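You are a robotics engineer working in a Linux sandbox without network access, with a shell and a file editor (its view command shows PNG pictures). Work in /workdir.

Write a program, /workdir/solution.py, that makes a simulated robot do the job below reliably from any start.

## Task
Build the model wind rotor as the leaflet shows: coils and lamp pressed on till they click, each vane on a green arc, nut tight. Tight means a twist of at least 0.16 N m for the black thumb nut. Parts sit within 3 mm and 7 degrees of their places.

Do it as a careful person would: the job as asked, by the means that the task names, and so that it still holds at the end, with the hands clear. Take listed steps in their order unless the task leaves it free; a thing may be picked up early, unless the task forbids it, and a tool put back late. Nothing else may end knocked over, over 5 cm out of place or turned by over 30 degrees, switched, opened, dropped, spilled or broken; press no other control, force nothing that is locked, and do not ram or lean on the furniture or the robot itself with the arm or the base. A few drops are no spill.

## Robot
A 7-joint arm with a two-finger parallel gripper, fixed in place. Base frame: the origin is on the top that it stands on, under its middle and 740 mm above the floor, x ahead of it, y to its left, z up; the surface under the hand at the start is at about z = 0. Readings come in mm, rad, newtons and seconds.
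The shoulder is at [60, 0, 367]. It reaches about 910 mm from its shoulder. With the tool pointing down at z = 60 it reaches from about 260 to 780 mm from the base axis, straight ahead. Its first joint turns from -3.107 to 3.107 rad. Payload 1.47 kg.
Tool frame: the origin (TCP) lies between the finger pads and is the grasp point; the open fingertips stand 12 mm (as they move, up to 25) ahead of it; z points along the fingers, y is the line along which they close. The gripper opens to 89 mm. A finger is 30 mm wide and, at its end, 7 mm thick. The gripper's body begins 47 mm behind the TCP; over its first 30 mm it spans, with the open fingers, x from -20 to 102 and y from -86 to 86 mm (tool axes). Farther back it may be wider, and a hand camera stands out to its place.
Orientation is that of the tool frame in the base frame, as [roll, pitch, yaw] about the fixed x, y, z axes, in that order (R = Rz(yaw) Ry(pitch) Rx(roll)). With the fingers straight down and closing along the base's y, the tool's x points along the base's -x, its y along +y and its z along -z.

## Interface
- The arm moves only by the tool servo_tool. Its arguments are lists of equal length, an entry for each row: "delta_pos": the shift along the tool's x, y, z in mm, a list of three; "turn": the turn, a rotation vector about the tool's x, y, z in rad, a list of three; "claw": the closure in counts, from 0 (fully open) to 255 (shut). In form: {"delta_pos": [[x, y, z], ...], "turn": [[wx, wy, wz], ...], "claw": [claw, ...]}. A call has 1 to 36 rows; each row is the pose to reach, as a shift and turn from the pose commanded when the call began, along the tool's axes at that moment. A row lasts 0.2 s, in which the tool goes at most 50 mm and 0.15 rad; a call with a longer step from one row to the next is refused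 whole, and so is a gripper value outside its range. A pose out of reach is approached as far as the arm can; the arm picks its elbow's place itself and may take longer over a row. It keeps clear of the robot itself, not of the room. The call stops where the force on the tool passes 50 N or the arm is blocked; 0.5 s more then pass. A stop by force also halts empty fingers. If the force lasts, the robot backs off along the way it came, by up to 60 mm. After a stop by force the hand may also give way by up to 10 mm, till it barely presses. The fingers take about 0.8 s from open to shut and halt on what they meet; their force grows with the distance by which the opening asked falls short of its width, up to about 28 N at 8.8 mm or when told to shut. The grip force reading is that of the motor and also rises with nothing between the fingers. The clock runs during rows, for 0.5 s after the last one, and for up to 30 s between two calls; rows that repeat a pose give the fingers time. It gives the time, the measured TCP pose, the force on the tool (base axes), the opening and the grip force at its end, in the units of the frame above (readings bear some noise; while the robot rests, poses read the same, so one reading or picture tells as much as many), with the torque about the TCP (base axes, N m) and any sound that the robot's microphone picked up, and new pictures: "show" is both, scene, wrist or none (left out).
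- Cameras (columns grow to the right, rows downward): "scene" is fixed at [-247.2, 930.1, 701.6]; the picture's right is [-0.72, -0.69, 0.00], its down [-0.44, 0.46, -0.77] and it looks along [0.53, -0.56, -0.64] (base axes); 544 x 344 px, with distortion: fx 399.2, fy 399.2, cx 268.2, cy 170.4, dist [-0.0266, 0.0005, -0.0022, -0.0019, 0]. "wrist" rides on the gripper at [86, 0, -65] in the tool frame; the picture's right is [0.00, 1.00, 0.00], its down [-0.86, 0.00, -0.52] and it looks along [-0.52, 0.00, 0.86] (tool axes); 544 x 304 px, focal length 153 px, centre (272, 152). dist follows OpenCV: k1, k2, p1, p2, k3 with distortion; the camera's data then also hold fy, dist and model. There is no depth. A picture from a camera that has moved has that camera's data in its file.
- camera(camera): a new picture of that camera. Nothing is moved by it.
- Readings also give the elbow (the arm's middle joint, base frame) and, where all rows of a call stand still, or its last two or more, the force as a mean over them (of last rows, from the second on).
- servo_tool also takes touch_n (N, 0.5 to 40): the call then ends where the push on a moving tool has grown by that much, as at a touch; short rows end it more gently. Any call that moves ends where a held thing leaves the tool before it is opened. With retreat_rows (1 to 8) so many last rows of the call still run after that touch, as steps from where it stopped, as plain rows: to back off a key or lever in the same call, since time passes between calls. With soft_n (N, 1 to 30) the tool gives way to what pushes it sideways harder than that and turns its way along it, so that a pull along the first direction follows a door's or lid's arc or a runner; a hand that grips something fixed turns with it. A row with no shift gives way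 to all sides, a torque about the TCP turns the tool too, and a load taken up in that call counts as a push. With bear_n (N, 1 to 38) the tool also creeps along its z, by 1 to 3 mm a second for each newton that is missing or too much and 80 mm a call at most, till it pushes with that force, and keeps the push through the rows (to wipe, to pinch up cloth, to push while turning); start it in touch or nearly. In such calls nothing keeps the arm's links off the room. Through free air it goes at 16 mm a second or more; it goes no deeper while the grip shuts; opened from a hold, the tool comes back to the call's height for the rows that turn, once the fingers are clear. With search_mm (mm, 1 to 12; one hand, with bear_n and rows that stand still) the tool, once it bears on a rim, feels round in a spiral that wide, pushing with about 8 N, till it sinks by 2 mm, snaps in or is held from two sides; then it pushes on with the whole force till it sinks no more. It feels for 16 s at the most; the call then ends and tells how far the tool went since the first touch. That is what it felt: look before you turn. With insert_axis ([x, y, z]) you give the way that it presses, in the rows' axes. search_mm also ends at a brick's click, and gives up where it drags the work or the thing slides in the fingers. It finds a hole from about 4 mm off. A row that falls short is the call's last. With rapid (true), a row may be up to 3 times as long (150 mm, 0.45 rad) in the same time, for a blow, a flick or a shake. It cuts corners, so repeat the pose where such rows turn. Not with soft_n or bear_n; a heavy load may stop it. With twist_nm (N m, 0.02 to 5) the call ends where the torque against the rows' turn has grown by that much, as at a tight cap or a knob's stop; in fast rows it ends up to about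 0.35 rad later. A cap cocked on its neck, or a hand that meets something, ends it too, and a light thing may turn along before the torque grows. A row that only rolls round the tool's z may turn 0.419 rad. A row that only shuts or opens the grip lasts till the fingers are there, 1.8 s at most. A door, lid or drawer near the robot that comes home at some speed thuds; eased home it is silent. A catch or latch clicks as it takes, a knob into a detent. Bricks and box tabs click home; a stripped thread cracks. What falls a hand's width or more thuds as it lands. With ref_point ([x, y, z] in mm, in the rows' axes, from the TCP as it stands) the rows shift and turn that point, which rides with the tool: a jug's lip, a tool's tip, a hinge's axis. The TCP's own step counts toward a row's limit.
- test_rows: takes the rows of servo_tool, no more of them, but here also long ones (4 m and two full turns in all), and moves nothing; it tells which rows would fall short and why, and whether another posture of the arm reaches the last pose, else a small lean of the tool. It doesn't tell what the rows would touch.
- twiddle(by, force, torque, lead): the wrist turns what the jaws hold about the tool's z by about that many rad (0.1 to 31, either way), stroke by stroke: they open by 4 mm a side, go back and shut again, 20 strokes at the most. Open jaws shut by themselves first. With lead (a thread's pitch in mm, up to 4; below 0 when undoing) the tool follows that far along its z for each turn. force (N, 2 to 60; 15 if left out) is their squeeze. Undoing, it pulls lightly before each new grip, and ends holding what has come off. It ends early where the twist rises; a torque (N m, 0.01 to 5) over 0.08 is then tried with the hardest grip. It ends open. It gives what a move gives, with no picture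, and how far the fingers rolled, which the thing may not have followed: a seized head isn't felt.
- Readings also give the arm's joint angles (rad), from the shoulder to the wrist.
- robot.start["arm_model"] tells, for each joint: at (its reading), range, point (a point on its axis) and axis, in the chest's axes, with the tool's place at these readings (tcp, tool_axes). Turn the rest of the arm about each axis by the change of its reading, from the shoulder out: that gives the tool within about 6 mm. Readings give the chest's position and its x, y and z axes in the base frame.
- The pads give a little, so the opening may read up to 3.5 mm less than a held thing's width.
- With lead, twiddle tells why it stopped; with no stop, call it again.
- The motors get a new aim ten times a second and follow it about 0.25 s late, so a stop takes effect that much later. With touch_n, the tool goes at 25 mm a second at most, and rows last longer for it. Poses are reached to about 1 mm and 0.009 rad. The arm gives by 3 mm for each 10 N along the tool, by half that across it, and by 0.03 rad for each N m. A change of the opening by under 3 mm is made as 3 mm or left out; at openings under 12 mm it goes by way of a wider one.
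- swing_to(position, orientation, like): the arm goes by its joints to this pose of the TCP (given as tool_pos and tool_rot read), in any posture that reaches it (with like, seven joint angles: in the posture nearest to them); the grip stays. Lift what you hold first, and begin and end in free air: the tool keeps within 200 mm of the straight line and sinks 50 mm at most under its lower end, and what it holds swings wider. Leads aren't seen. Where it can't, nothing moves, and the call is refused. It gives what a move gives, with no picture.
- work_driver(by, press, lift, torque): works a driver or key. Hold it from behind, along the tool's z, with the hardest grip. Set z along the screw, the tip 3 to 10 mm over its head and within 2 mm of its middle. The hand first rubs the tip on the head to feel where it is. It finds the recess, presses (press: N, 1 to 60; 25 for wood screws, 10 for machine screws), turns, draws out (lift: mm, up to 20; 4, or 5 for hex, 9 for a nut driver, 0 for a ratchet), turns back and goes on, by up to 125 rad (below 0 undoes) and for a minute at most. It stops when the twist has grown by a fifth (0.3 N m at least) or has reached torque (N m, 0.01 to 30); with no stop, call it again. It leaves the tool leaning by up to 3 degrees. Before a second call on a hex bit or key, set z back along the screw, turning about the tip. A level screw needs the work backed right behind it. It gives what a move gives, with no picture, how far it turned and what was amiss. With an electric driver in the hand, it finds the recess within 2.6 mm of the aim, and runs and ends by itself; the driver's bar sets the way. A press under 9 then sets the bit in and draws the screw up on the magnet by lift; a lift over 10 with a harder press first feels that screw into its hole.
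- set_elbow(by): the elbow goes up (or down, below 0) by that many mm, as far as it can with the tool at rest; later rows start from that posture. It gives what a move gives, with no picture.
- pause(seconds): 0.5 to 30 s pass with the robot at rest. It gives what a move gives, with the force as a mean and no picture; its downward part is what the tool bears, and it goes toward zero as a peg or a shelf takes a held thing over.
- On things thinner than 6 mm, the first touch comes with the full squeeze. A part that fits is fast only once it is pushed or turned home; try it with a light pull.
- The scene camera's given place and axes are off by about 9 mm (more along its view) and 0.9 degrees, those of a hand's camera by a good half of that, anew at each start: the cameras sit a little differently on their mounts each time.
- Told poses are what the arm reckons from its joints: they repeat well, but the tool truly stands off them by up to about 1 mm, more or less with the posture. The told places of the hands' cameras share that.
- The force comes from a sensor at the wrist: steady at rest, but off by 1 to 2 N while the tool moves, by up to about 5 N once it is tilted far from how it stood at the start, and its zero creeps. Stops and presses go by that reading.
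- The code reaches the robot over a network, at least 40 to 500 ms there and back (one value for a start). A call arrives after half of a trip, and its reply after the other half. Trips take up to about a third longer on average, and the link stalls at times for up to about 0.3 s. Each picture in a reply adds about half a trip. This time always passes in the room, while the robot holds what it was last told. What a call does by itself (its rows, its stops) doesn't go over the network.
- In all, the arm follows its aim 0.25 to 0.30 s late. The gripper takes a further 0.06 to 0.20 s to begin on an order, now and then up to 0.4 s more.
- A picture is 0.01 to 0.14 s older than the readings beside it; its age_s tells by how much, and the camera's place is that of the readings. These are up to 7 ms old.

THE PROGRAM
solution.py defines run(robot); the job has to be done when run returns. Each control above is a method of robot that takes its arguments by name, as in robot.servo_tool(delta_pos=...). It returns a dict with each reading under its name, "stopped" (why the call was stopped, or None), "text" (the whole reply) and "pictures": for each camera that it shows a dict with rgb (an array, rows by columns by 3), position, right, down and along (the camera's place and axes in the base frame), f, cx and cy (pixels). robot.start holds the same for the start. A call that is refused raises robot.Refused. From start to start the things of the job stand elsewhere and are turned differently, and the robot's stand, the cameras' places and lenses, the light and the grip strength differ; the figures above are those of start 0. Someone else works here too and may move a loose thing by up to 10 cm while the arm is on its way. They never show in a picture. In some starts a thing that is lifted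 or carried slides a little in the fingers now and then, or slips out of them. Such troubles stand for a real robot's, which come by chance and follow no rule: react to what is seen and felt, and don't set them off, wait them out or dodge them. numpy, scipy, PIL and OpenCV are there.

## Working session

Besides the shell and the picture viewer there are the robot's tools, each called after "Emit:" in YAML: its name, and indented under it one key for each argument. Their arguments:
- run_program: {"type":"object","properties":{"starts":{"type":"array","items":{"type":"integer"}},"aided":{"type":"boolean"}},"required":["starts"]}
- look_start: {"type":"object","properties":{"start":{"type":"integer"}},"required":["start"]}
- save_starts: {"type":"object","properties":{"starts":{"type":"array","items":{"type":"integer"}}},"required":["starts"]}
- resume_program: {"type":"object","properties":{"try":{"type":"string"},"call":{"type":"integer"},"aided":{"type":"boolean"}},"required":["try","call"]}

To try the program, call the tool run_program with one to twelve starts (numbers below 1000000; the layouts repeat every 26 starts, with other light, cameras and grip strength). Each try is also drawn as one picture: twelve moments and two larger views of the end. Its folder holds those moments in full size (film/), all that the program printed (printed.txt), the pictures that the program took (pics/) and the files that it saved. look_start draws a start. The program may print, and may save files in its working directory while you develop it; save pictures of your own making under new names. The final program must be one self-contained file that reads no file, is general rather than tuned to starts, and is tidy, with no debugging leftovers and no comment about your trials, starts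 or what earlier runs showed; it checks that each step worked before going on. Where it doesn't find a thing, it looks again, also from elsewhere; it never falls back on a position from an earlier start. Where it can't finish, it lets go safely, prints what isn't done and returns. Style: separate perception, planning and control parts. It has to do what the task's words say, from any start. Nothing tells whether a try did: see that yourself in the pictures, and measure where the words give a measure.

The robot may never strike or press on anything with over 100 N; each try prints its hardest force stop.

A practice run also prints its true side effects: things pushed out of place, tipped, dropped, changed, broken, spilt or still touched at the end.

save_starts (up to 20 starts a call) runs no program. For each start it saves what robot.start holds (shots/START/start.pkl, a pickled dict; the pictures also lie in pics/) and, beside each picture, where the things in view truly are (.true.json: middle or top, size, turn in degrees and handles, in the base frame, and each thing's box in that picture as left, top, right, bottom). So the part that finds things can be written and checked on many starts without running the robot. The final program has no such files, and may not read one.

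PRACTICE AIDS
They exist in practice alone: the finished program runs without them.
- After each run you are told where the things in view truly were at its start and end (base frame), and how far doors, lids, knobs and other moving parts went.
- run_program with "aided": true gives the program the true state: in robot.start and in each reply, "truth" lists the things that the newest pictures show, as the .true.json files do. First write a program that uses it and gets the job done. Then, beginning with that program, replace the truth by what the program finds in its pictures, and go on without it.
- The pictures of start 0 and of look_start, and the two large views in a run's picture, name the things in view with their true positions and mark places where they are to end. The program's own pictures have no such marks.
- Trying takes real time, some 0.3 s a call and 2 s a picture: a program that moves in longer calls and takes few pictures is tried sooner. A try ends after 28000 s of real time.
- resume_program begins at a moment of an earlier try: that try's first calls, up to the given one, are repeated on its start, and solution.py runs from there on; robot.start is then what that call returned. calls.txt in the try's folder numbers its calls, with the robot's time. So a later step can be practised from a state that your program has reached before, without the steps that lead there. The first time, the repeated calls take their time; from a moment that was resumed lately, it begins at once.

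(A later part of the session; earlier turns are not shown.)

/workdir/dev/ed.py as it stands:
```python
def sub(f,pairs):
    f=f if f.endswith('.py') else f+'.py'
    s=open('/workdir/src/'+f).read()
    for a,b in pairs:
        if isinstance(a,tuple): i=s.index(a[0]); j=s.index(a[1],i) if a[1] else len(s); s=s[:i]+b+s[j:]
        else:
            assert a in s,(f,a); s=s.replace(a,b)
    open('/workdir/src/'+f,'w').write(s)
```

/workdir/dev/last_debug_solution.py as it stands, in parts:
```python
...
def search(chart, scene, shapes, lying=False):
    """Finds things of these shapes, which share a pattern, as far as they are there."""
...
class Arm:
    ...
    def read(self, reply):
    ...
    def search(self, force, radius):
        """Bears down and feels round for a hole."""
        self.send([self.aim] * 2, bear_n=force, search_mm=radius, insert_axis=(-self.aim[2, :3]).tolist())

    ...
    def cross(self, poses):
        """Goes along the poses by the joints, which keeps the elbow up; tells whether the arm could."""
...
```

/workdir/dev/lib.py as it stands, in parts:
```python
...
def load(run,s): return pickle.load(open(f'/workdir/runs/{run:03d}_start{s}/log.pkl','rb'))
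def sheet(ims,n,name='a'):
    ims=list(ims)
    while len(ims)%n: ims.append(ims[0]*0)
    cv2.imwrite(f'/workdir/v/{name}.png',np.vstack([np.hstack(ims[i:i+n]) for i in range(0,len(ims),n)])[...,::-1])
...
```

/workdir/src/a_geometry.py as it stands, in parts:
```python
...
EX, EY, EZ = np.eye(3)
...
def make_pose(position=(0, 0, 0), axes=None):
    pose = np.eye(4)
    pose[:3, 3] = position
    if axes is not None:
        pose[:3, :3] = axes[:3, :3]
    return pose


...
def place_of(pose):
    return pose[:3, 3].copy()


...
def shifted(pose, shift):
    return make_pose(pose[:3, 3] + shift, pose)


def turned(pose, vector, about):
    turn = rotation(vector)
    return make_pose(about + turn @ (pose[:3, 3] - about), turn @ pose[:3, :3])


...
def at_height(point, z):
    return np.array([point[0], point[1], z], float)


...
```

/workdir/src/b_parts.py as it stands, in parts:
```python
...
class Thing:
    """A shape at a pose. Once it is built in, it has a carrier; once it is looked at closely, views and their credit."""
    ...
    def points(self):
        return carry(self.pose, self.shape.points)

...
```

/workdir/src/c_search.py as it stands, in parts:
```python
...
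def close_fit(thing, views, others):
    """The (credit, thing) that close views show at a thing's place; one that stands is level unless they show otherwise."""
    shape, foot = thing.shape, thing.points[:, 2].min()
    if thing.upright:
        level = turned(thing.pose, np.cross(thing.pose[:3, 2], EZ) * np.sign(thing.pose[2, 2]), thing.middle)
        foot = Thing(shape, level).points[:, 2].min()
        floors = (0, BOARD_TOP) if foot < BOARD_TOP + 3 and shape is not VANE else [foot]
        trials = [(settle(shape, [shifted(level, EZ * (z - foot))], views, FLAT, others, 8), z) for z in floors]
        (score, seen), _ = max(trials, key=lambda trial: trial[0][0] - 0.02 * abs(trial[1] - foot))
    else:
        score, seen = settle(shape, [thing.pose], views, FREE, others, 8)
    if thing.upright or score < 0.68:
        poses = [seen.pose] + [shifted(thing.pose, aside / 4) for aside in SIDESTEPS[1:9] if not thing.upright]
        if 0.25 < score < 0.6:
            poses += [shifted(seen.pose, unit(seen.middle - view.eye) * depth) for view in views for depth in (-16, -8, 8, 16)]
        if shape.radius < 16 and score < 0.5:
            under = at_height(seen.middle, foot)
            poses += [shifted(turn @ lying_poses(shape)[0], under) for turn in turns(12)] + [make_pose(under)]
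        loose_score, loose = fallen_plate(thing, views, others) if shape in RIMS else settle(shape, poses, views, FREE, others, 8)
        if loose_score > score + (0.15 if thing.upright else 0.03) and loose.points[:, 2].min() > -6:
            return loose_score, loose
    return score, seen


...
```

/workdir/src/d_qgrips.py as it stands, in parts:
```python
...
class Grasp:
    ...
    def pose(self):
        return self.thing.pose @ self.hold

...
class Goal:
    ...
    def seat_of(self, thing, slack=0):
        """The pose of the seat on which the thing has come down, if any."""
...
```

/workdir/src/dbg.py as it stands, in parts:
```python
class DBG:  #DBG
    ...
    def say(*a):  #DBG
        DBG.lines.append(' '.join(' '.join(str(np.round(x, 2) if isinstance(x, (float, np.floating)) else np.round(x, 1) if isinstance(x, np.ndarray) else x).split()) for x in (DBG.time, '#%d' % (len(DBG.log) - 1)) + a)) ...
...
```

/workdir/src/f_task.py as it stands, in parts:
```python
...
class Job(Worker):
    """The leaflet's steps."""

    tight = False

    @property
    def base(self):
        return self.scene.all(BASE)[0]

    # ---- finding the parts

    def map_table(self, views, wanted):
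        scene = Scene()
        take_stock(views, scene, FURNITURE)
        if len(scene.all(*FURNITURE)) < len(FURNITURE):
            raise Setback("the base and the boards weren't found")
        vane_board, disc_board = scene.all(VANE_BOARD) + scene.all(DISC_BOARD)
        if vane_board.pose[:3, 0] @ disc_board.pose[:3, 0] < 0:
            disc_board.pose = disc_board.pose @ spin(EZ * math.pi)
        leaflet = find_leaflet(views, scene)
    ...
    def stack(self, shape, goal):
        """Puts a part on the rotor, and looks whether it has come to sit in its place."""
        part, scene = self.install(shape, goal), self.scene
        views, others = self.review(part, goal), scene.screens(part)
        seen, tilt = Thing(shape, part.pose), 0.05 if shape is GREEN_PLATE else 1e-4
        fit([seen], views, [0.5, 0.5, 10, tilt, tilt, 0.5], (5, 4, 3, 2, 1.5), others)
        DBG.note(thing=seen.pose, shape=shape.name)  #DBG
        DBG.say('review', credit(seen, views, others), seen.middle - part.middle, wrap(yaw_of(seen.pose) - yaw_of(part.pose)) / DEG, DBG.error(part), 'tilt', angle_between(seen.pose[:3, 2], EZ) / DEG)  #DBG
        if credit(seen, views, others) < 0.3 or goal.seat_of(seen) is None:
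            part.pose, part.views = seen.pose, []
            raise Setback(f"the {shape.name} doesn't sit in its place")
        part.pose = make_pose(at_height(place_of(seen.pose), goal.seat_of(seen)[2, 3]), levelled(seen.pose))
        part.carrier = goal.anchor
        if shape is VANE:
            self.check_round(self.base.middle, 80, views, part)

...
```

```bash
cd /workdir && python3 - <<'EOF'
exec(open('/workdir/dev/ed.py').read())
sub('f_task.py',[("part.pose = make_pose(at_height(place_of(seen.pose), goal.seat_of(seen)[2, 3]), levelled(seen.pose))\n        part.carrier = goal.anchor",
"part.pose = make_pose(at_height(place_of(seen.levelled), goal.seat_of(seen)[2, 3]), seen.levelled)\n        part.carrier = goal.anchor")])
sub('b_parts.py',[('''    @property
    def middle(self):
''','''    @property
    def levelled(self):
        return turned(self.pose, np.cross(self.pose[:3, 2], EZ) * np.sign(self.pose[2, 2]), self.middle)

    @property
    def middle(self):
''')])
sub('c_search.py',[('''        level = turned(thing.pose, np.cross(thing.pose[:3, 2], EZ) * np.sign(thing.pose[2, 2]), thing.middle)
        foot = Thing(shape, level).points[:, 2].min()
''','''        foot = Thing(shape, thing.levelled).points[:, 2].min()
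'''),("[shifted(level, EZ * (z - foot))]","[shifted(thing.levelled, EZ * (z - foot))]")])
EOF
sed -n 215,310p src/c_search.py; cat dev/resume.py; cat dev/drill.py | head -40; grep -c . runs/037_start149/calls.txt
```

```text
def close_fit(thing, views, others):
    """The (credit, thing) that close views show at a thing's place; one that stands is level unless they show otherwise."""
    shape, foot = thing.shape, thing.points[:, 2].min()
    if thing.upright:
        foot = Thing(shape, thing.levelled).points[:, 2].min()
        floors = (0, BOARD_TOP) if foot < BOARD_TOP + 3 and shape is not VANE else [foot]
        trials = [(settle(shape, [shifted(thing.levelled, EZ * (z - foot))], views, FLAT, others, 8), z) for z in floors]
        (score, seen), _ = max(trials, key=lambda trial: trial[0][0] - 0.02 * abs(trial[1] - foot))
    else:
        score, seen = settle(shape, [thing.pose], views, FREE, others, 8)
    if thing.upright or score < 0.68:
        poses = [seen.pose] + [shifted(thing.pose, aside / 4) for aside in SIDESTEPS[1:9] if not thing.upright]
        if 0.25 < score < 0.6:
            poses += [shifted(seen.pose, unit(seen.middle - view.eye) * depth) for view in views for depth in (-16, -8, 8, 16)]
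        if shape.radius < 16 and score < 0.5:
            under = at_height(seen.middle, foot)
            poses += [shifted(turn @ lying_poses(shape)[0], under) for turn in turns(12)] + [make_pose(under)]
        loose_score, loose = fallen_plate(thing, views, others) if shape in RIMS else settle(shape, poses, views, FREE, others, 8)
        if loose_score > score + (0.15 if thing.upright else 0.03) and loose.points[:, 2].min() > -6:
            return loose_score, loose
    return score, seen


def held_vane(load, view):
    """The (agreement, pose) of a vane that is held by its posts and may have rolled or be the other way round."""
    def trial(flip, roll, tip, slide):
        pose = turned(load.pose @ flat_pose(EZ * slide, (flip + roll) * DEG), EY * tip * DEG, EZ * 18)
        seen = Thing(VANE, view.tool @ pose)
        fit([seen], [view], [0.4, 4, 4, 0.08, 0.004, 0.12], (4, 3, 2, 1.5), frame=axes_from(seen.pose[:3, 2], view.tool[:3, 1]))
        return agreement(seen, view) - 0.02 * np.count_nonzero([flip, roll, tip, slide]), seen.pose @ spin(EZ * flip * DEG)

    guesses = itertools.product((0, 180), (0, 12, -12), ((0, 0), (6, 0), (-6, 0), (0, 7), (0, -7)))
    score, pose = max((trial(flip, roll, *slip) for flip, roll, slip in guesses), key=lambda found: found[0])
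    return score, pose @ make_pose(unit(carry(inverse(pose), view.eye)) * [2, 2, -2])  # blur thins the posts, as distance does


def hanging_vane(load, view, others):
    """The pose in the tool's frame of a vane that is held by its top; only its ends show whether it has slid or tipped."""
    def trial(slide, tip, give):
        seen = Thing(VANE_ENDS, turned(shifted(ends.pose, -EZ * slide), frame[:, 1] * tip * DEG, ends.middle + EZ * 15))
        fit([seen], [view], give, (3, 2, 1.5), others, frame=frame)
        return agreement(seen, view, others), inverse(view.tool) @ shifted(seen.pose, -blur)

    ends, frame = Thing(VANE_ENDS, view.tool @ load.pose), axes_from(EZ, view.tool[:3, 0])
    blur = 2.5 * unit(ends.top - view.eye)  # blur makes it look that much farther off
    ends.pose = shifted(ends.pose, blur)
    if len(view.outline(ends, others)[0]) < len(view.outline(ends)[0]) - 1:
        return load.pose
    trials = [trial(slide, tip, [1, 0.5, 3, 0.004, 0.05, 0.03]) for slide in (0, 4, 8, 12) for tip in (0, 4, -4, 8, -8)]
    score, pose = max(trials, key=lambda found: found[0])
    return pose if score > max(0.45, trial(0, 0, [1, 0.5, 1, 0.004, 0.004, 0.004])[0] + 0.12) else load.pose


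def held_pose(load, views, others, may_tip):
    """The pose of a load in the tool's frame; it may have slid downward and tipped between the pads."""
    def score(pose, view):
        seen = Thing(load.shape, view.tool @ pose)
        frame = axes_from(seen.middle - view.eye, view.tool[:3, 1])
        fit([seen], [view], [0.5, 0.3, 3, 0.002, 0.002, 0.002], (2, 1.5, 1.5), others, frame=frame)
        return agreement(seen, view, others)

    def trial(slide, tip):
        pose = turned(shifted(load.pose, -tool[2, :3] * slide), EY * tip * DEG, EZ * 18)
        return np.mean([score(pose, view) for view in views]) - 0.07 * (bool(slide) + bool(tip)) - 0.004 * (slide + abs(tip)), pose

    def twisted(pose, twist):
        plate = Thing(load.shape, pose @ spin(EZ * twist * DEG))
        fit([plate], views[:1], [2, 2, 2, 0.03, 0.03, 0.03], (3, 2, 1.5), others)
        return plate

    tool = views[0].tool
    trials = [trial(slide, tip) for slide in range(0, 13, 2) for tip in ((0, 4, -4, 8, -8) if may_tip else [0])]
    best, pose = max(trials, key=lambda found: found[0])
    seen = Thing(load.shape, tool @ (pose if best > 0.3 else load.pose))
    if load.shape in SLABS:
        seen = max((twisted(seen.pose, twist) for twist in range(-12, 13, 3) if load.shape is GREEN_PLATE or not twist),
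                   key=lambda plate: agreement(plate, views[0], others) - 0.1 * difference(plate.pose, seen.pose)[1])
    elif load.shape is VANE and may_tip and best < 0.4:
        seen.pose = max(held_vane(load, views[0]), (max(0.43, best + 0.15), seen.pose), key=lambda found: found[0])[1]
    DBG.note(load=inverse(tool) @ seen.pose, shape=load.shape.name)  #DBG
    off = inverse(tool @ load.pose) @ seen.pose; DBG.say('load', [int(100 * t) for t in (trials[0][0], best, 0, 0)], carry(off, load.shape.middle) - load.shape.middle, rotvec(off) / DEG, DBG.error(Thing(load.shape, views[-1].tool @ inverse(tool) @ seen.pose)))  #DBG
    return inverse(tool) @ seen.pose


def rotor_turn(things, views, others):
    """The turn about the first thing's axis that lays all the things best on the views."""
    def motion(angle):
        return turned(np.eye(4), EZ * angle, things[0].middle)

    def score(angle):
        return sum(credit(Thing(thing.shape, motion(angle) @ thing.pose), views, others) for thing in things) - 0.02 * abs(angle)

    return motion(max(np.arange(-180, 180, 2) * DEG, key=score))

import sys,pickle,base64
run,start,step=map(int,sys.argv[1:4]); d=f'/workdir/runs/{run:03d}_start{start}'
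s=pickle.load(open(d+'/points.pkl','rb'))[step]
calls=[l.split() for l in open(d+'/calls.txt')]
print('resume',d,[c[:1]+c[3:] for c in calls if abs(float(c[1])-s['time'])<0.06])
open('/workdir/solution.py','a').write("\nimport pickle,base64\nDBG.resume=pickle.loads(base64.b64decode(%r))\n"%base64.b64encode(pickle.dumps(s)))


def _trial(job):
    for k, shape in enumerate((TUBE, BEARING)):
        DBG.checkpoint(job, 1 + 2 * k, 'lay ' + shape.name)

        def lay():
            if not job.load:
                thing = job.scene.loose(shape)[0]
                seats = [spot @ turn @ lying_poses(shape)[0] @ roll for spot in free_spots(job.scene, thing.middle) for turn in turns(8) for roll in turns(2)]
                if not job.pick([thing], standing_grips(shape), Goal(job.scene.table, seats, 6, 6), 0):
                    raise Setback('no way to lay')
            job.forget(job.put(job.load.goal))

        def back():
            job.fetch(shape, job.on_shaft(shape))
            DBG.say('FETCHED', shape.name)
            job.set_down()

        try:
            job.persist(lay)
            DBG.checkpoint(job, 2 + 2 * k, 'back ' + shape.name)
            job.persist(back)
        except Setback as why:
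            print('drill', shape.name, why)


DBG.trial = _trial
1101
```

```bash
cd /workdir && for x in "152 lamp" "153 met" "157 missed" "151 stand"; do set -- $x; echo "=== $1"; grep -B9 -A5 -m2 -E "SETBACK.*($2|stopped on)" runs/037_start$1/say.txt | grep -v -E "refit|track" | cut -c1-210; done
```

```text
=== 152
220.8 #27 sink 4.5 False [-0.2 -0.2 9.9] [-0.1 -0.3 1. ]
238.2 #27 > ['the tool went since the first touch: [2.8, 2.9, -1.7]']
238.2 #27 search [3.1 2.9 8.5] [-3.6 2.3 7.5]
278.8 #32 press [ 0. 0.4 -6.6] [-0.2 0.6 0. ] -1.0 0.0
280.1 #32 unloaded [-0.4 0.2 -0.1] [ 0. 0.4 -0.2] 0.0
282.3 #32 SETBACK the lamp didn't click
288.6 #34 round lamp 2 0.0 [0.5 4.1 0. ] 
298.8 #37 candidates [408 84 32] 0.54 [408 84 32] 0.54 [408 82 32] 0.42 [409 82 32] 0.42
324.2 #39 inspect lamp -> lamp 0.62 [408.3 83.4 33.4] [ 0.1 -1. 1.1]  
341.5 #39 STOPPED False [406.6 94.7 126.8] [-0.1 0.7 -0.7] [ 0.1 -0.7 -0.7] [406.3 94.5 97.6] [0.1 0.1 0.5] h-base 8.2
341.5 #39 SETBACK the arm was stopped on its way
365.4 #43 inspect lamp -> lamp 0.62 [408.1 83.2 33.5] [-0.1 -0.1 -0.2]  
381.0 #44 pre 0.61  [ 0.8 0.7 -0. 2.2 -0.9 1.3 2.9] cost 0.2 0.2
=== 153
1332.6 #127 review 0.77 [ 0.2 -0.2 -0.7] 0.21 
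1332.6 #127 ===== 15 collar
1342.4 #129 inspect collar -> collar 0.78 [283.1 544.4 4.5] [-0.1 0.1 0. ] level 
1346.4 #130 pre 0.74  [ 1.3 0.8 -0.1 1.7 0.1 0.7 -0.5] cost 0.0 0.0
1350.3 #130 touched 0 [ 0.5 -0.5 7.4] [ 0.4 -0.2 -0.2] [0.05, 0.1, 0.0]
1351.2 #130 SETBACK the fingers met something on their way to the collar
1363.2 #134 inspect collar -> collar 0.81 [283. 544.3 4.5] [ 0.1 0. -0. ] level 
1369.3 #135 pre 0.73  [ 1.2 0.7 -0. 1.9 0.2 0.4 2.6] cost 0.3 0.3
1375.8 #135 gripped 20.3 [-0.1 0. -0.7] [ 0.7 -0.6 -0.3]
=== 157
112.4 #19 inspect spacer tube -> spacer tube 0.64 [ 430.3 -333.8 41.5] [ 0.4 -0.7 -0. ] level 
112.4 #19 ===== 0 clear
112.4 #19 ===== 1 lamp
127.9 #21 inspect lamp -> lamp 0.54 [379.1 199.5 7.7] [-1.7 0.5 -3.2]  
134.8 #22 pre 0.5  [ 0.5 0.3 0. 2.6 0.7 0.4 -0.2] cost 0.91 0.67
139.9 #22 touched 0 [ 0.2 0.5 -0.9] [-0.6 -0.5 1. ] [0.05, -0.11, -0.03]
146.3 #22 gripped 24.5 [ 0. 0.4 -0.1] [-0.4 0.3 1.2]
147.5 #22 SETBACK the fingers missed the lamp
166.2 #26 inspect lamp -> lamp 0.53 [378.6 199. 6.4] [-1.3 -0.4 -4.1]  
171.5 #27 pre 0.55  [ 0.3 0.5 0. 2.3 0.5 0.9 -0.1] cost 1.24 1.0
=== 151
871.2 #86 gripped 43.6 [ 1.1 0. -1.1] [-0.4 0.2 0.1]
880.8 #87 load [49, 49, 0, 0] [0. 0. 0.] [-0. -0. 0.] 
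885.9 #87 sink -2 False [-0.2 0.8 4.4] [-0.5 -0.3 0.3]
887.3 #87 sink -2 False [0.3 0.7 4.4] [-0.7 -0.5 0.7]
893.5 #87 sink -2 False [0.6 0.4 4.3] [-0.7 -0.3 0.2]
894.9 #87 sink -2 False [0.7 0.4 4.3] [-0.8 -0.3 0.4]
900.5 #87 sink -2 False [0.5 0.4 2.3] [-0.8 -0.2 0.5]
902.2 #87 sink -2 False [0.7 0.6 1.9] [-0.6 -0.1 -0.5]
902.2 #88 SETBACK the vane doesn't stand in its holder
911.4 #90 load [56, 56, 0, 0] [-0. 0. -0.] [ 0. -0. -0.] 
919.8 #91 load [49, 49, 0, 0] [-0. 0. -0.] [ 0. -0. 0.] 
925.8 #91 sink -2 False [ 0.1 -0.1 4.4] [-0.8 -0.4 0.3]
--
940.6 #91 sink -2 False [0.5 0.8 3.9] [-0.7 -0.2 -0.3]
944.8 #91 sink -2 False [1.6 0.5 4.5] [-0.8 -0.3 0.5]
946.2 #91 sink -2 False [1.9 0.5 4.5] [-0.8 -0.6 0.6]
951.4 #91 sink -2 False [-1.5 0.2 4.2] [-0.8 -0.4 0.5]
952.8 #91 sink -2 False [-0.9 0.2 4.2] [-0.9 -0.5 0.5]
958.6 #91 sink -2 False [2.3 0.2 4.4] [-0.8 -0.5 0.3]
960.2 #91 sink -2 False [2.2 0. 4.4] [-0.8 -0.5 0.4]
966.6 #91 sink -2 False [0.8 1.3 2.3] [-1.2 -0.3 0.4]
968.1 #91 sink -2 False [0.8 0.4 1.4] [-1.4 -0.5 -0.8]
968.1 #92 SETBACK the vane doesn't stand in its holder
977.1 #94 load [57, 57, 0, 0] [ 0. 0. -0.] [ 0. 0. -0.] 
984.1 #95 load [65, 65, 0, 0] [-0. -0. 0.] [-0. 0. 0.] 
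988.5 #95 sink -8 False [-0.1 0.3 -0.5] [-0.3 0. 0.3]
998.3 #97 inspect vane -> vane 0.71 [ 68.1 423. 11. ] [ 3.1 -2. -26.3]  
```

```bash
cd /workdir && awk '$1>120 && $1<300' runs/037_start152/say.txt | cut -c1-170; cat > dev/g3.py <<'EOF'
exec(open('/workdir/dev/lib.py').read())
L=load(37,152)
sheet([L[i]['rgb'] for i in (26,27,28,29,30,33)],2)
EOF
python3 dev/g3.py
```

```text
140.4 #21 refit vane board 0.7 0.74 [-0.6 0.2 -0. ] 0.03 
140.4 #21 inspect lamp -> lamp 0.58 [301.6 305.4 16. ] [-3.3 -0.6 -0.3]  
157.2 #22 pre 0.52  [ 0.8 0.3 0. 2.5 0.1 0.4 -0.7] cost 0.93 0.86
164.2 #22 gripped 33.6 [-0.2 -0.2 -1.7] [ 0.8 -0.6 2.2]
173.1 #23 load [44, 44, 0, 0] [ 0. -0. 0.] [0. 0. 0.] 
176.4 #23 sink -8 False [ 0.7 -0.1 -1. ] [-0.2 -0.8 1.2]
186.4 #25 inspect lamp -> lamp 0.59 [109.5 469.7 10.4] [-0.5 -0.3 -1.5]  
194.3 #26 pre 0.58  [ 1.6 0.7 0. 2.6 0.3 -0.9 0.4] cost 2.35 1.2
203.2 #26 gripped 18.8 [ 1.1 -0.2 -1.3] [-0.1 0.2 0.3]
216.8 #27 load [23, 56, 0, 0] [-0. -0. -4.] [-0. -0. -0.] 
216.8 #27 refit base 0.45 0.58 [-5.2 8.7 0. ] 0.4 
220.8 #27 sink 4.5 False [-0.2 -0.2 9.9] [-0.1 -0.3 1. ]
238.2 #27 > ['the tool went since the first touch: [2.8, 2.9, -1.7]']
238.2 #27 search [3.1 2.9 8.5] [-3.6 2.3 7.5]
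254.4 #29 track base 0.11 0.84 [ 5.4 -8.5 0. ] 
254.4 #29 refit base 0.84 0.84 [ 0. -0. 0.] 0.02 
267.2 #32 refit base 0.82 0.82 [-0. 0. 0.] -0.05 
267.2 #32 refit base 0.82 0.82 [-0. 0. 0.] -0.05 
278.8 #32 press [ 0. 0.4 -6.6] [-0.2 0.6 0. ] -1.0 0.0
280.1 #32 unloaded [-0.4 0.2 -0.1] [ 0. 0.4 -0.2] 0.0
282.3 #32 SETBACK the lamp didn't click
288.6 #34 refit base 0.81 0.8 [-0.2 -0.1 -0. ] -0.02 
288.6 #34 round lamp 2 0.0 [0.5 4.1 0. ] 
298.8 #37 candidates [408 84 32] 0.54 [408 84 32] 0.54 [408 82 32] 0.42 [409 82 32] 0.42
```

View /workdir/v/a.png

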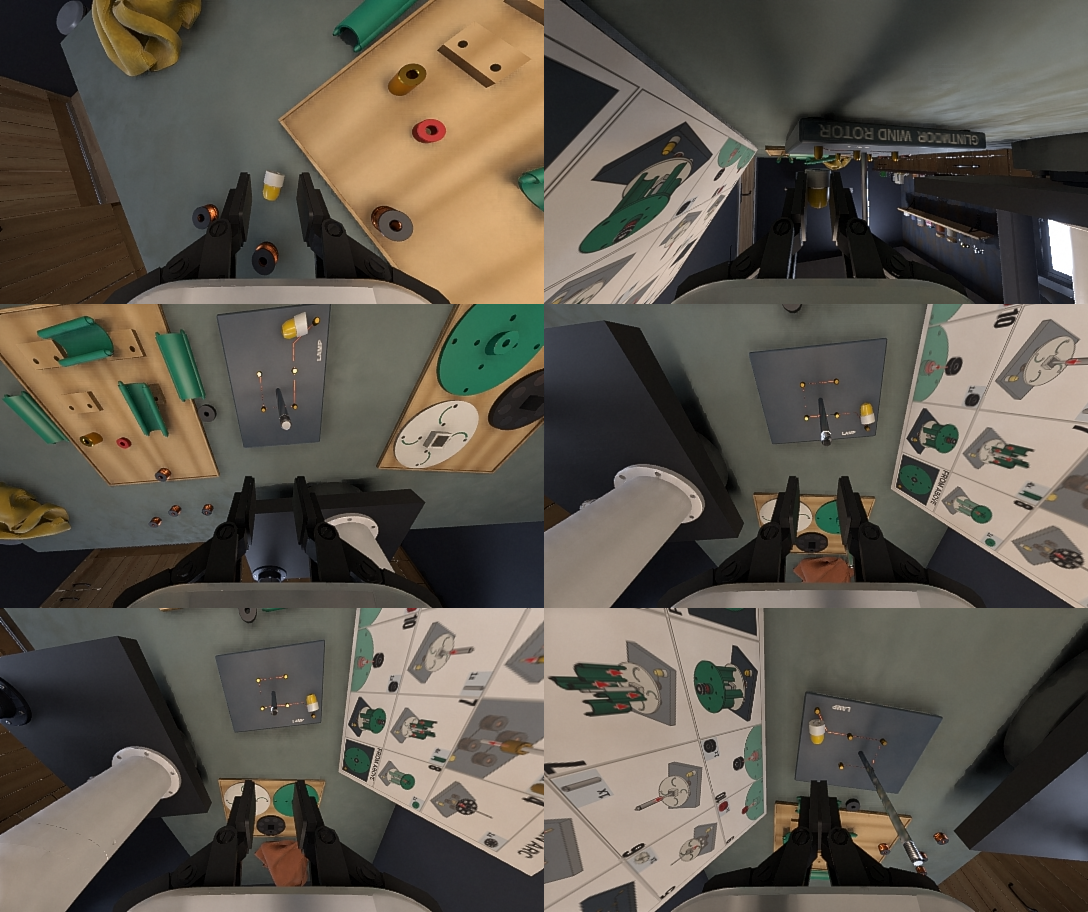

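```bash
cd /workdir && python3 - <<'EOF'
import glob,re,math
rows=[]
for f in sorted(glob.glob('runs/0[23]*_start*/say.txt')):
    if f[5:8]<'025': continue
    for l in open(f):
        m=re.search(r'refit ([a-z ]+?) ([\d.]+) ([\d.]+) \[ ?([-\d.]+) ([-\d.]+) ([-\d.]+) ?\] ([-\d.]+) ?(.*)',l)
        if m:
            a,b,x,y=map(float,m.group(2,3,4,5)); d=math.hypot(x,y)
            if d>3 and b>max(.45,a+.12) and b<a+.3: print(f[5:-8],l.split()[0],m.group(1),a,b,round(d,1),m.group(8))
EOF
```

```text
025_start103 223.1 base 0.48 0.69 3.7 ERR[0.2 3.3 0.5] yaw -0.3 tilt 0
025_start79 817.2 disc board 0.58 0.74 5.3 
025_start87 184.0 base 0.52 0.68 4.7 ERR[-3.2 -3.3 0.5] yaw -0.8 tilt 0
025_start90 228.6 base 0.41 0.55 6.2 ERR[-3.6 5. 0.5] yaw -1.6 tilt 0
026_start100 207.5 base 0.36 0.54 11.8 ERR[-6.5 10.4 0.5] yaw 2.7 tilt 0
026_start100 310.5 base 0.49 0.74 4.2 ERR[-3.4 3.2 0.5] yaw 0.1 tilt 0
026_start102 1552.7 disc board 0.4 0.59 4.3 
026_start86 657.4 disc board 0.6 0.75 5.8 
026_start86 1455.3 disc board 0.46 0.7 4.9 
026_start94 1396.8 disc board 0.6 0.87 4.3 
026_start95 1031.0 disc board 0.56 0.83 8.0 
027_start105 841.7 disc board 0.5 0.69 5.3 
027_start105 1386.1 disc board 0.55 0.79 4.7 
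027_start106 742.3 disc board 0.41 0.69 5.3 
027_start108 471.7 base 0.29 0.54 3.0 ERR[-1.6 -2.2 0.5] yaw -1.1 tilt 0
027_start109 995.4 disc board 0.47 0.66 4.1 
027_start110 151.8 base 0.38 0.59 3.8 ERR[-3.3 0.7 0.5] yaw -1.0 tilt 0
027_start111 702.7 disc board 0.58 0.75 6.8 
027_start111 755.3 disc board 0.4 0.65 6.8 
027_start112 526.6 base 0.41 0.7 3.5 ERR[2.3 2.5 0.5] yaw -0.2 tilt 0
027_start112 786.1 disc board 0.72 0.89 3.7 
028_start113 194.8 base 0.55 0.7 4.6 ERR[-3. -3.7 0.5] yaw -1.0 tilt 0
028_start115 552.1 vane board 0.71 0.85 3.8 
028_start115 790.5 disc board 0.6 0.88 4.5 
028_start117 1258.7 disc board 0.52 0.65 4.2 
028_start117 1345.8 base 0.41 0.7 5.2 ERR[-2.7 2.5 0.5] yaw 0.1 tilt 0
028_start117 1451.8 base 0.61 0.81 3.5 ERR[-2.5 2.8 0.5] yaw -0.2 tilt 0
028_start117 1466.9 disc board 0.47 0.69 3.5 
028_start117 1622.5 disc board 0.69 0.89 4.3 
028_start117 1728.5 disc board 0.72 0.9 4.1 
028_start117 1813.6 disc board 0.64 0.8 3.2 
028_start118 915.9 disc board 0.61 0.85 5.2 
028_start118 1377.4 disc board 0.73 0.88 4.6 
028_start119 151.7 base 0.44 0.63 4.2 ERR[-3.5 -1.8 0.5] yaw -0.2 tilt 0
028_start120 1442.1 disc board 0.64 0.83 3.6 
030_start123 509.6 disc board 0.55 0.74 5.3 
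030_start123 756.2 disc board 0.56 0.79 5.2 
030_start123 1196.3 vane board 0.49 0.73 3.5 
030_start124 785.3 disc board 0.53 0.76 5.2 
030_start126 560.8 base 0.3 0.47 3.8 ERR[-0.5 0.2 0.5] yaw -2.2 tilt 0
030_start127 1718.0 disc board 0.64 0.82 3.7 
031_start129 871.1 vane board 0.61 0.76 3.7 
031_start129 1988.5 disc board 0.6 0.87 3.6 
031_start129 2227.0 disc board 0.54 0.75 4.0 
031_start132 582.8 disc board 0.61 0.83 4.5 
031_start138 168.8 base 0.44 0.6 4.2 ERR[ 2.9 -2.9 0.5] yaw 1.3 tilt 0
032_start137 799.2 disc board 0.56 0.8 5.3 
032_start139 703.8 disc board 0.46 0.67 4.4 
032_start155 380.4 base 0.46 0.71 4.0 ERR[0. 4.3 0.5] yaw -0.3 tilt 0
032_start155 1166.7 vane board 0.47 0.72 3.4 
033_start164 131.5 disc board 0.45 0.74 3.1 
035_start143 661.2 disc board 0.51 0.8 5.3 
035_start145 2129.8 disc board 0.65 0.81 4.4 
035_start146 1730.0 disc board 0.66 0.81 4.4 
035_start147 797.9 disc board 0.59 0.72 4.0 
035_start148 591.4 base 0.4 0.56 4.0 
037_start152 216.8 base 0.45 0.58 10.1 
```

```bash
cd /workdir && cat > dev/refits.py <<'EOF'
import glob,re,math,numpy as np,collections
T=collections.defaultdict(list)
for f in sorted(glob.glob('/workdir/runs/0[23]*_start*/say.txt')):
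    if f.split('/')[-2][:3]<'025': continue
    prev=''
    for l in open(f):
        m=re.search(r'refit ([a-z ]+?) ([\d.]+) ([\d.]+) \[ ?([-\d.]+) ([-\d.]+) ([-\d.]+) ?\] ([-\d.]+) ERR\[ ?([-\d.]+) ([-\d.]+)',l)
        if m:
            a,b,x,y=map(float,m.group(2,3,4,5)); ex,ey=map(float,m.group(8,9)); d=math.hypot(x,y)
            over=' load ' in prev and prev.split()[0]==l.split()[0]
            T[m.group(1),over].append((a,b,d,math.hypot(ex-x,ey-y),math.hypot(ex,ey)))
        prev=l
for k,v in T.items():
    v=np.array(v); print(k,len(v),'before rms %.2f max %.1f'%(np.sqrt((v[:,3]**2).mean()),v[:,3].max()))
    if k[0]=='base':
        for lo,hi in (0,1),(1,2),(2,3),(3,5),(5,99):
            for g0,g1 in (-1,.1),(.1,.2),(.2,.3),(.3,.4),(.4,1):
                w=v[(v[:,2]>=lo)&(v[:,2]<hi)&(v[:,1]-v[:,0]>=g0)&(v[:,1]-v[:,0]<g1)&(v[:,1]>.45)]
                if len(w): print('   shift',lo,hi,'gain',g0,g1,'n',len(w),'err %.1f -> %.1f'%(w[:,3].mean(),w[:,4].mean()),'score %.2f'%w[:,1].mean())
    for name,rule in dict(now=lambda d:.04*np.minimum(3,d),steep=lambda d:.1*np.minimum(3,d),steeper=lambda d:.15*np.minimum(2.2,d),never=lambda d:9).items():
        acc=v[:,1]>np.maximum(.45,v[:,0]+rule(v[:,2])); e=np.where(acc,v[:,4],v[:,3]); print('     ',name,'rms %.2f'%np.sqrt((e**2).mean()),'>2.5:',(e>2.5).sum())
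EOF
python3 dev/refits.py
```

```text
('base', True) 447 before rms 3.69 max 74.0
   shift 0 1 gain -1 0.1 n 189 err 0.5 -> 0.7 score 0.73
   shift 0 1 gain 0.1 0.2 n 60 err 0.4 -> 0.7 score 0.71
   shift 0 1 gain 0.2 0.3 n 15 err 0.9 -> 1.0 score 0.71
   shift 0 1 gain 0.3 0.4 n 3 err 1.1 -> 1.4 score 0.76
   shift 1 2 gain -1 0.1 n 39 err 0.5 -> 1.5 score 0.65
   shift 1 2 gain 0.1 0.2 n 30 err 0.6 -> 1.4 score 0.66
   shift 1 2 gain 0.2 0.3 n 19 err 0.7 -> 1.2 score 0.69
   shift 1 2 gain 0.3 0.4 n 10 err 0.7 -> 1.2 score 0.73
   shift 1 2 gain 0.4 1 n 4 err 0.8 -> 1.6 score 0.69
   shift 2 3 gain -1 0.1 n 11 err 0.4 -> 2.4 score 0.62
   shift 2 3 gain 0.1 0.2 n 11 err 0.6 -> 2.6 score 0.61
   shift 2 3 gain 0.2 0.3 n 6 err 0.6 -> 2.4 score 0.65
   shift 2 3 gain 0.3 0.4 n 4 err 1.6 -> 1.8 score 0.71
   shift 2 3 gain 0.4 1 n 8 err 2.3 -> 2.4 score 0.72
   shift 3 5 gain -1 0.1 n 2 err 0.5 -> 3.5 score 0.55
   shift 3 5 gain 0.1 0.2 n 6 err 0.8 -> 3.6 score 0.61
   shift 3 5 gain 0.2 0.3 n 6 err 0.5 -> 3.6 score 0.66
   shift 3 5 gain 0.3 0.4 n 3 err 1.7 -> 2.7 score 0.72
   shift 3 5 gain 0.4 1 n 13 err 4.0 -> 1.9 score 0.69
   shift 5 99 gain 0.1 0.2 n 2 err 0.5 -> 9.2 score 0.55
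   shift 5 99 gain 0.4 1 n 1 err 5.2 -> 3.2 score 0.64
      now rms 3.83 >2.5: 40
      steep rms 3.67 >2.5: 18
      steeper rms 3.66 >2.5: 16
      never rms 3.69 >2.5: 24
('base', False) 1366 before rms 2.20 max 74.0
   shift 0 1 gain -1 0.1 n 1158 err 0.6 -> 0.5 score 0.77
   shift 0 1 gain 0.1 0.2 n 98 err 0.8 -> 0.6 score 0.78
   shift 0 1 gain 0.2 0.3 n 9 err 1.0 -> 0.5 score 0.80
   shift 1 2 gain -1 0.1 n 13 err 1.0 -> 1.5 score 0.68
   shift 1 2 gain 0.1 0.2 n 26 err 1.0 -> 0.6 score 0.77
   shift 1 2 gain 0.2 0.3 n 34 err 1.3 -> 0.6 score 0.81
   shift 1 2 gain 0.3 0.4 n 2 err 0.4 -> 1.4 score 0.90
   shift 2 3 gain 0.1 0.2 n 1 err 0.5 -> 1.8 score 0.71
   shift 2 3 gain 0.2 0.3 n 1 err 0.2 -> 2.4 score 0.66
   shift 2 3 gain 0.3 0.4 n 4 err 1.7 -> 2.3 score 0.75
   shift 2 3 gain 0.4 1 n 1 err 4.5 -> 3.3 score 0.78
   shift 3 5 gain -1 0.1 n 2 err 0.6 -> 3.4 score 0.55
   shift 3 5 gain 0.2 0.3 n 1 err 0.3 -> 3.8 score 0.81
   shift 3 5 gain 0.3 0.4 n 3 err 1.1 -> 3.3 score 0.69
   shift 5 99 gain 0.2 0.3 n 1 err 1.6 -> 3.7 score 0.70
   shift 5 99 gain 0.4 1 n 1 err 6.2 -> 0.4 score 0.80
      now rms 2.19 >2.5: 14
      steep rms 2.18 >2.5: 12
      steeper rms 2.18 >2.5: 11
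      never rms 2.20 >2.5: 12
('magnet disc', True) 55 before rms 0.71 max 1.9
      now rms 0.83 >2.5: 0
      steep rms 0.83 >2.5: 0
      steeper rms 0.79 >2.5: 0
      never rms 0.71 >2.5: 0
('magnet disc', False) 68 before rms 0.86 max 2.2
      now rms 0.87 >2.5: 0
      steep rms 0.86 >2.5: 0
      steeper rms 0.84 >2.5: 0
      never rms 0.86 >2.5: 0
('white plate', True) 270 before rms 0.83 max 4.2
      now rms 0.80 >2.5: 3
      steep rms 0.71 >2.5: 1
      steeper rms 0.72 >2.5: 1
      never rms 0.83 >2.5: 3
('white plate', False) 298 before rms 1.00 max 4.5
      now rms 0.78 >2.5: 1
      steep rms 0.83 >2.5: 3
      steeper rms 0.90 >2.5: 4
      never rms 1.00 >2.5: 5
('green plate', True) 96 before rms 0.80 max 3.3
      now rms 0.79 >2.5: 0
      steep rms 0.77 >2.5: 0
      steeper rms 0.74 >2.5: 0
      never rms 0.80 >2.5: 1
('green plate', False) 48 before rms 1.19 max 4.9
      now rms 0.74 >2.5: 0
      steep rms 0.73 >2.5: 0
      steeper rms 0.83 >2.5: 0
      never rms 1.19 >2.5: 1
('vane board', False) 28 before rms 0.81 max 1.5
      now rms 0.76 >2.5: 0
      steep rms 0.77 >2.5: 0
      steeper rms 0.76 >2.5: 0
      never rms 0.81 >2.5: 0
('disc board', False) 4 before rms 2.74 max 5.4
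      now rms 2.74 >2.5: 1
      steep rms 2.74 >2.5: 1
      steeper rms 2.74 >2.5: 1
      never rms 2.74 >2.5: 1
```

```bash
cd /workdir && cat > dev/refits2.py <<'EOF'
import glob,re,math,numpy as np
for f in sorted(glob.glob('/workdir/runs/0[23]*_start*/say.txt')):
    if f.split('/')[-2][:3]<'025': continue
    t=open(f).read(); m=re.search(r'===== 14 green plate\n(.*?)(===== 15|\Z)', t, re.S)
    if not m: continue
    L=m.group(1).splitlines(); out=[]
    for prev,l in zip(L,L[1:]):
        m=re.search(r'refit white plate ([\d.]+) ([\d.]+) \[ ?([-\d.]+) ([-\d.]+) ([-\d.]+) ?\] ([-\d.]+) ERR\[ ?([-\d.]+) ([-\d.]+).*yaw ([-\d.]+)',l)
        if m and ' load ' in prev:
            a,b,x,y,_,dy,ex,ey,ey_=map(float,m.groups()); acc=b>max(.45,a+.04*min(3,math.hypot(x,y)))
            g=re.search(r'ERR\[(.*?)\] yaw ([-\d.]+)',prev)
            out.append('%.2f %.2f yaw %.1f -> %.1f %s  load %s'%(a,b,ey_-dy,ey_,'acc' if acc else '', g and g.groups()))
        if ' search ' in l: out.append('S'+l.split(']')[0].split()[-1])
    print(f.split('/')[-2].replace('_start','/'),*out[:3])
EOF
python3 dev/refits2.py | head -50
```

```text
025/103 0.78 0.83 yaw -1.6 -> -1.6 acc  load ('-0.4 0.2 0.2', '0.3') S-0.7
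025/79 0.85 0.88 yaw -1.3 -> -1.3 acc  load ('-0.9 0.5 0.7', '-0.2') S-0.4
025/85 0.87 0.92 yaw -0.7 -> -0.7 acc  load ('-0.3 -1.2 0.2', '0.1') S21.7 S-1.
025/87 0.80 0.83 yaw 0.3 -> 0.3 acc  load ('-0.5 -0.1 -0. ', '0.2') S-1.
025/88 0.77 0.85 yaw 2.6 -> 2.6 acc  load (' 0.1 -0.2 0.2', '-0.3') S4.7
025/89 0.71 0.91 yaw 0.6 -> 0.6 acc  load ('0.1 0.7 0.5', '-0.4')
025/90 0.81 0.84 yaw -1.6 -> -1.6 acc  load ('-0.6 0. -0.4', '-0.5') S-0.9
025/91 0.80 0.92 yaw -2.1 -> -2.1 acc  load ('-0.1 0.3 0.2', '-0.3') S-0.5
026/100 0.78 1.02 yaw 1.6 -> 1.6 acc  load ('-0.4 -0.4 0.3', '-0.6') S-0.7
026/102 0.84 0.84 yaw 0.9 -> 0.9   load ('-0.3 1.1 -0.5', '-0.1') S3.1
026/104 0.88 0.88 yaw 1.2 -> 1.2   load ('-0.5 0.1 0.7', '0.2') S-1.1
026/86 0.43 0.62 yaw -2.0 -> -0.5 acc  load ('0.1 0.5 1. ', '-0.1') 0.44 0.54 yaw 1.1 -> 4.3 acc  load ('0.8 1. 1.5', '-1.9')
026/94 0.86 0.87 yaw 0.2 -> 0.2 acc  load ('0.3 0.7 0.8', '0.3') 0.82 0.85 yaw 0.2 -> 0.2 acc  load ('-0.1 -0. 0.5', '-5.2') S5.3
026/95 0.77 0.83 yaw 2.3 -> 2.3 acc  load (' 1. -0.4 0. ', '-0.6') 0.58 0.85 yaw -1.2 -> -1.2 acc  load ('0.9 0.6 0.2', '-0.4') S-0.5
026/99 0.89 0.89 yaw -1.0 -> -1.0   load ('-0.3 0.9 0.1', '0.2') S2.3
027/105 0.86 0.87 yaw -0.9 -> -0.9 acc  load (' 0.7 -0.1 0.8', '0.7') S4.6
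027/106 0.84 0.88 yaw -2.1 -> -2.1 acc  load ('0.5 0.1 0.1', '0.4')
027/107 0.82 0.82 yaw -1.5 -> -1.5   load ('-0.1 0.4 -0. ', '-0.3') S27.4 S-1.
027/108 0.84 0.93 yaw 1.4 -> 1.4 acc  load ('-0. 0.3 0.7', '-0.7') S2.2
027/110 0.84 0.84 yaw -1.5 -> -1.5   load (' 0.9 -0.1 0.1', '-0.3') S-0.9
027/111 0.31 0.85 yaw 0.9 -> 0.9 acc  load ('-1. -0.5 0. ', '-0.2')
028/113 0.82 0.84 yaw 0.1 -> 0.1 acc  load ('-0.1 -0. 0.5', '-0.0') S-0.8
028/114 0.83 0.88 yaw -0.9 -> -0.9 acc  load ('-0.9 -0.9 -0.2', '0.0') S-0.6
028/115 0.79 0.90 yaw 0.3 -> 0.3 acc  load (' 0.3 0.2 -0. ', '0.1') S21.1
028/116 0.82 0.82 yaw -1.4 -> -1.4   load (' 0.6 -0.2 0. ', '-0.4')
028/118 0.82 0.85 yaw 0.6 -> 0.6 acc  load ('-0.4 -0.4 0.2', '-0.2') S-1.
028/119 0.83 0.83 yaw 0.5 -> 0.5   load ('-0.7 -0. -0.2', '-0.1') S-0.7
028/120 0.82 1.01 yaw 0.5 -> 0.0 acc  load ('0.4 0.5 0.9', '-0.2') S-0.7
030/121 1.00 1.02 yaw -1.4 -> -1.4 acc  load (' 0.3 -0.6 1. ', '0.4')
030/122 0.79 0.85 yaw -1.0 -> -1.0 acc  load ('-0.2 -0.2 0.6', '-0.0')
030/123 0.80 0.87 yaw 2.3 -> 2.3 acc  load ('1.8 0.2 0.2', '0.3')
030/124 0.79 0.82 yaw -1.2 -> -1.2 acc  load (' 0.1 -0.1 0.1', '-0.3') S-0.7
030/125 0.81 0.83 yaw -0.3 -> -0.3 acc  load ('-0.4 0.4 -0.2', '-0.0') S-1.1
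030/126 0.86 0.88 yaw -1.9 -> -1.9 acc  load (' 0.4 -0.1 0.6', '0.2') S1.7
030/127 0.92 0.97 yaw 0.0 -> 0.0 acc  load (' 0.2 -0.2 0.3', '-0.0') S-1.
030/128 0.75 1.02 yaw 0.7 -> 0.7 acc  load ('-0.2 -0.2 0.5', '-0.3') S3.7
031/129 0.88 0.90 yaw -1.5 -> -1.5 acc  load (' 0.4 -0.1 -0.3', '0.3') S1.9
031/131 0.86 0.91 yaw 0.2 -> 0.2 acc  load ('-0.2 -0.1 -0.1', '0.5') S27.2 S-1.3
031/132 0.79 0.82 yaw -0.3 -> -0.3 acc  load (' 0.4 0.6 -0.4', '0.4') S-0.5
031/133 0.86 0.90 yaw -0.6 -> -0.6 acc  load ('0.1 0.1 0.3', '0.5') S-0.6
031/134 0.86 0.90 yaw -0.5 -> -0.5 acc  load (' 0. -0.1 0.7', '-0.5') S-0.9
031/135 0.82 0.86 yaw 0.3 -> 0.3 acc  load ('-0. 0.1 -0.5', '-0.1') S-0.9
031/138 0.84 0.89 yaw 0.1 -> 0.1 acc  load (' 0.4 0.7 -0.3', '0.2') S21.3 S-1.
032/136 0.67 0.86 yaw 0.5 -> 0.5 acc  load (' 0. 1.1 -0.1', '-0.4') S-0.7
032/137 0.84 0.88 yaw -1.2 -> -1.2 acc  load ('0.6 0.1 0.1', '-0.6') S-1.3
032/139 0.88 0.91 yaw -0.5 -> -1.0 acc  load ('-0.1 -0.4 0.8', '-0.3') S-0.7
032/140 0.73 0.82 yaw -0.5 -> -0.5 acc  load ('-0.3 -0.1 0.7', '-0.4') S-0.7
032/141 0.84 0.89 yaw 1.6 -> 1.6 acc  load ('-0.4 -0.1 0.6', '0.3') S-0.6
032/155 0.93 0.95 yaw 0.5 -> 0.5 acc  load ('0.1 0.2 0.4', '-0.2') S-0.1
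032/164 0.42 0.84 yaw -2.5 -> -2.5 acc  load ('0.4 0.3 0.5', '0.3') S4.5
```

```bash
cd /workdir && sed -n '/===== 8 white/,/===== 15/p' runs/030_start123/say.txt | grep -E "white|=====|review|turned" | cut -c1-150; grep -n "^FLAT\|^FREE\|FLAT, FREE" src/*.py; ls -la runs/03*/log.pkl | awk '{print $5, $9}'
```

```text
696.8 #69 ===== 8 white plate
703.6 #71 inspect white plate -> white plate 0.77 [ 50.1 -276.5 15. ] [-0.3 0.1 0. ] level ERR[ 0.1 -1.5 0. ] yaw -0.4 tilt 0
749.3 #75 review 0.75 [-0.1 0.1 0.4] -0.11 ERR[ 1.5 -1.3 -0. ] yaw 0.2 tilt 0
749.3 #75 ===== 9 spacer tube
818.0 #81 review 0.69 [-0.4 0.5 1. ] -0.0 ERR[ 1.8 -1.2 0.5] tilt 0
818.0 #81 ===== 10 vane
903.0 #89 refit white plate 0.6 0.73 [-0.2 1. 0. ] -0.74 ERR[ 1. -0.6 -0. ] yaw -0.7 tilt 0
921.0 #91 refit white plate 0.67 0.76 [-0.3 -0.6 0. ] 0.06 ERR[ 0.8 -0.3 -0. ] yaw 0.4 tilt 0
921.0 #91 review 0.61 [ 0. 0. -1.] -1.29 ERR[ 1.6 -0.7 0. ] yaw 0.4 tilt 180
921.0 #91 ===== 11 vane
1007.5 #99 refit white plate 0.72 0.85 [ 0.2 0.4 -0. ] -0.12 ERR[ 1. 0.1 -0. ] yaw 0.3 tilt 0
1023.8 #101 refit white plate 0.75 0.78 [-0.1 -0.4 0. ] 0.09 ERR[ 1. -1.2 -0. ] yaw 0.3 tilt 0
1023.8 #101 review 0.63 [-0.3 0.7 -0.9] -0.4 ERR[ 1.2 -1.9 -0. ] yaw 0.3 tilt 180
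1023.8 #101 ===== 12 vane
1128.8 #111 refit white plate 0.59 0.53 [ 1. 2.3 -0. ] 1.01 ERR[ 2. 1. -0.] yaw 1.3 tilt 0
1145.8 #113 refit white plate 0.73 0.76 [ 0.2 -0.2 0. ] -0.75 ERR[ 1.1 -0.4 -0. ] yaw -0.5 tilt 0
1145.8 #113 review 0.46 [-0.2 0.3 -1.3] 0.62 ERR[ 1. 0. -0.] yaw -0.5 tilt 180
1145.8 #113 ===== 13 vane
1282.5 #126 refit white plate 0.81 0.81 [0.2 0.1 0. ] 0.17 ERR[ 1.4 -0.2 -0. ] yaw -0.3 tilt 0
1298.4 #128 refit white plate 0.72 0.73 [-0. 0.1 0. ] 2.73 ERR[ 1.1 -0.2 -0. ] yaw 2.3 tilt 0
1298.4 #128 review 0.55 [-1.1 1.4 -0.9] -3.11 ERR[ 3.1 -2.8 -0. ] yaw 3.3 tilt 180
1298.4 #128 ===== 14 green plate
1328.5 #132 refit white plate 0.8 0.87 [ 0.3 0.1 -0. ] -0.0 ERR[ 1.4 -0.2 -0. ] yaw 2.3 tilt 0
1370.5 #135 refit white plate 0.0 0.0 [0. 0. 0.] 0.0 ERR[ 0.8 0. -0. ] yaw 2.0 tilt 0
1370.5 #135 review 0.77 [ 0.4 -0.1 -1.2] -1.48 ERR[0.8 0. 1. ] yaw 1.0 tilt 0
1370.5 #135 ===== 15 collar
src/c_perception.py:8:FLAT = np.array([30, 30, 0.01, 1e-4, 1e-4, 0.5])
src/c_perception.py:9:FREE = np.array([30, 30, 10, 0.5, 0.5, 0.5])
18967989 runs/033_start130/log.pkl
18967989 runs/033_start136/log.pkl
18967989 runs/033_start156/log.pkl
15972659 runs/033_start164/log.pkl
69065375 runs/037_start149/log.pkl
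69065380 runs/037_start150/log.pkl
79995164 runs/037_start151/log.pkl
91421606 runs/037_start152/log.pkl
71052827 runs/037_start153/log.pkl
72046032 runs/037_start154/log.pkl
73040273 runs/037_start157/log.pkl
69562325 runs/037_start158/log.pkl
```

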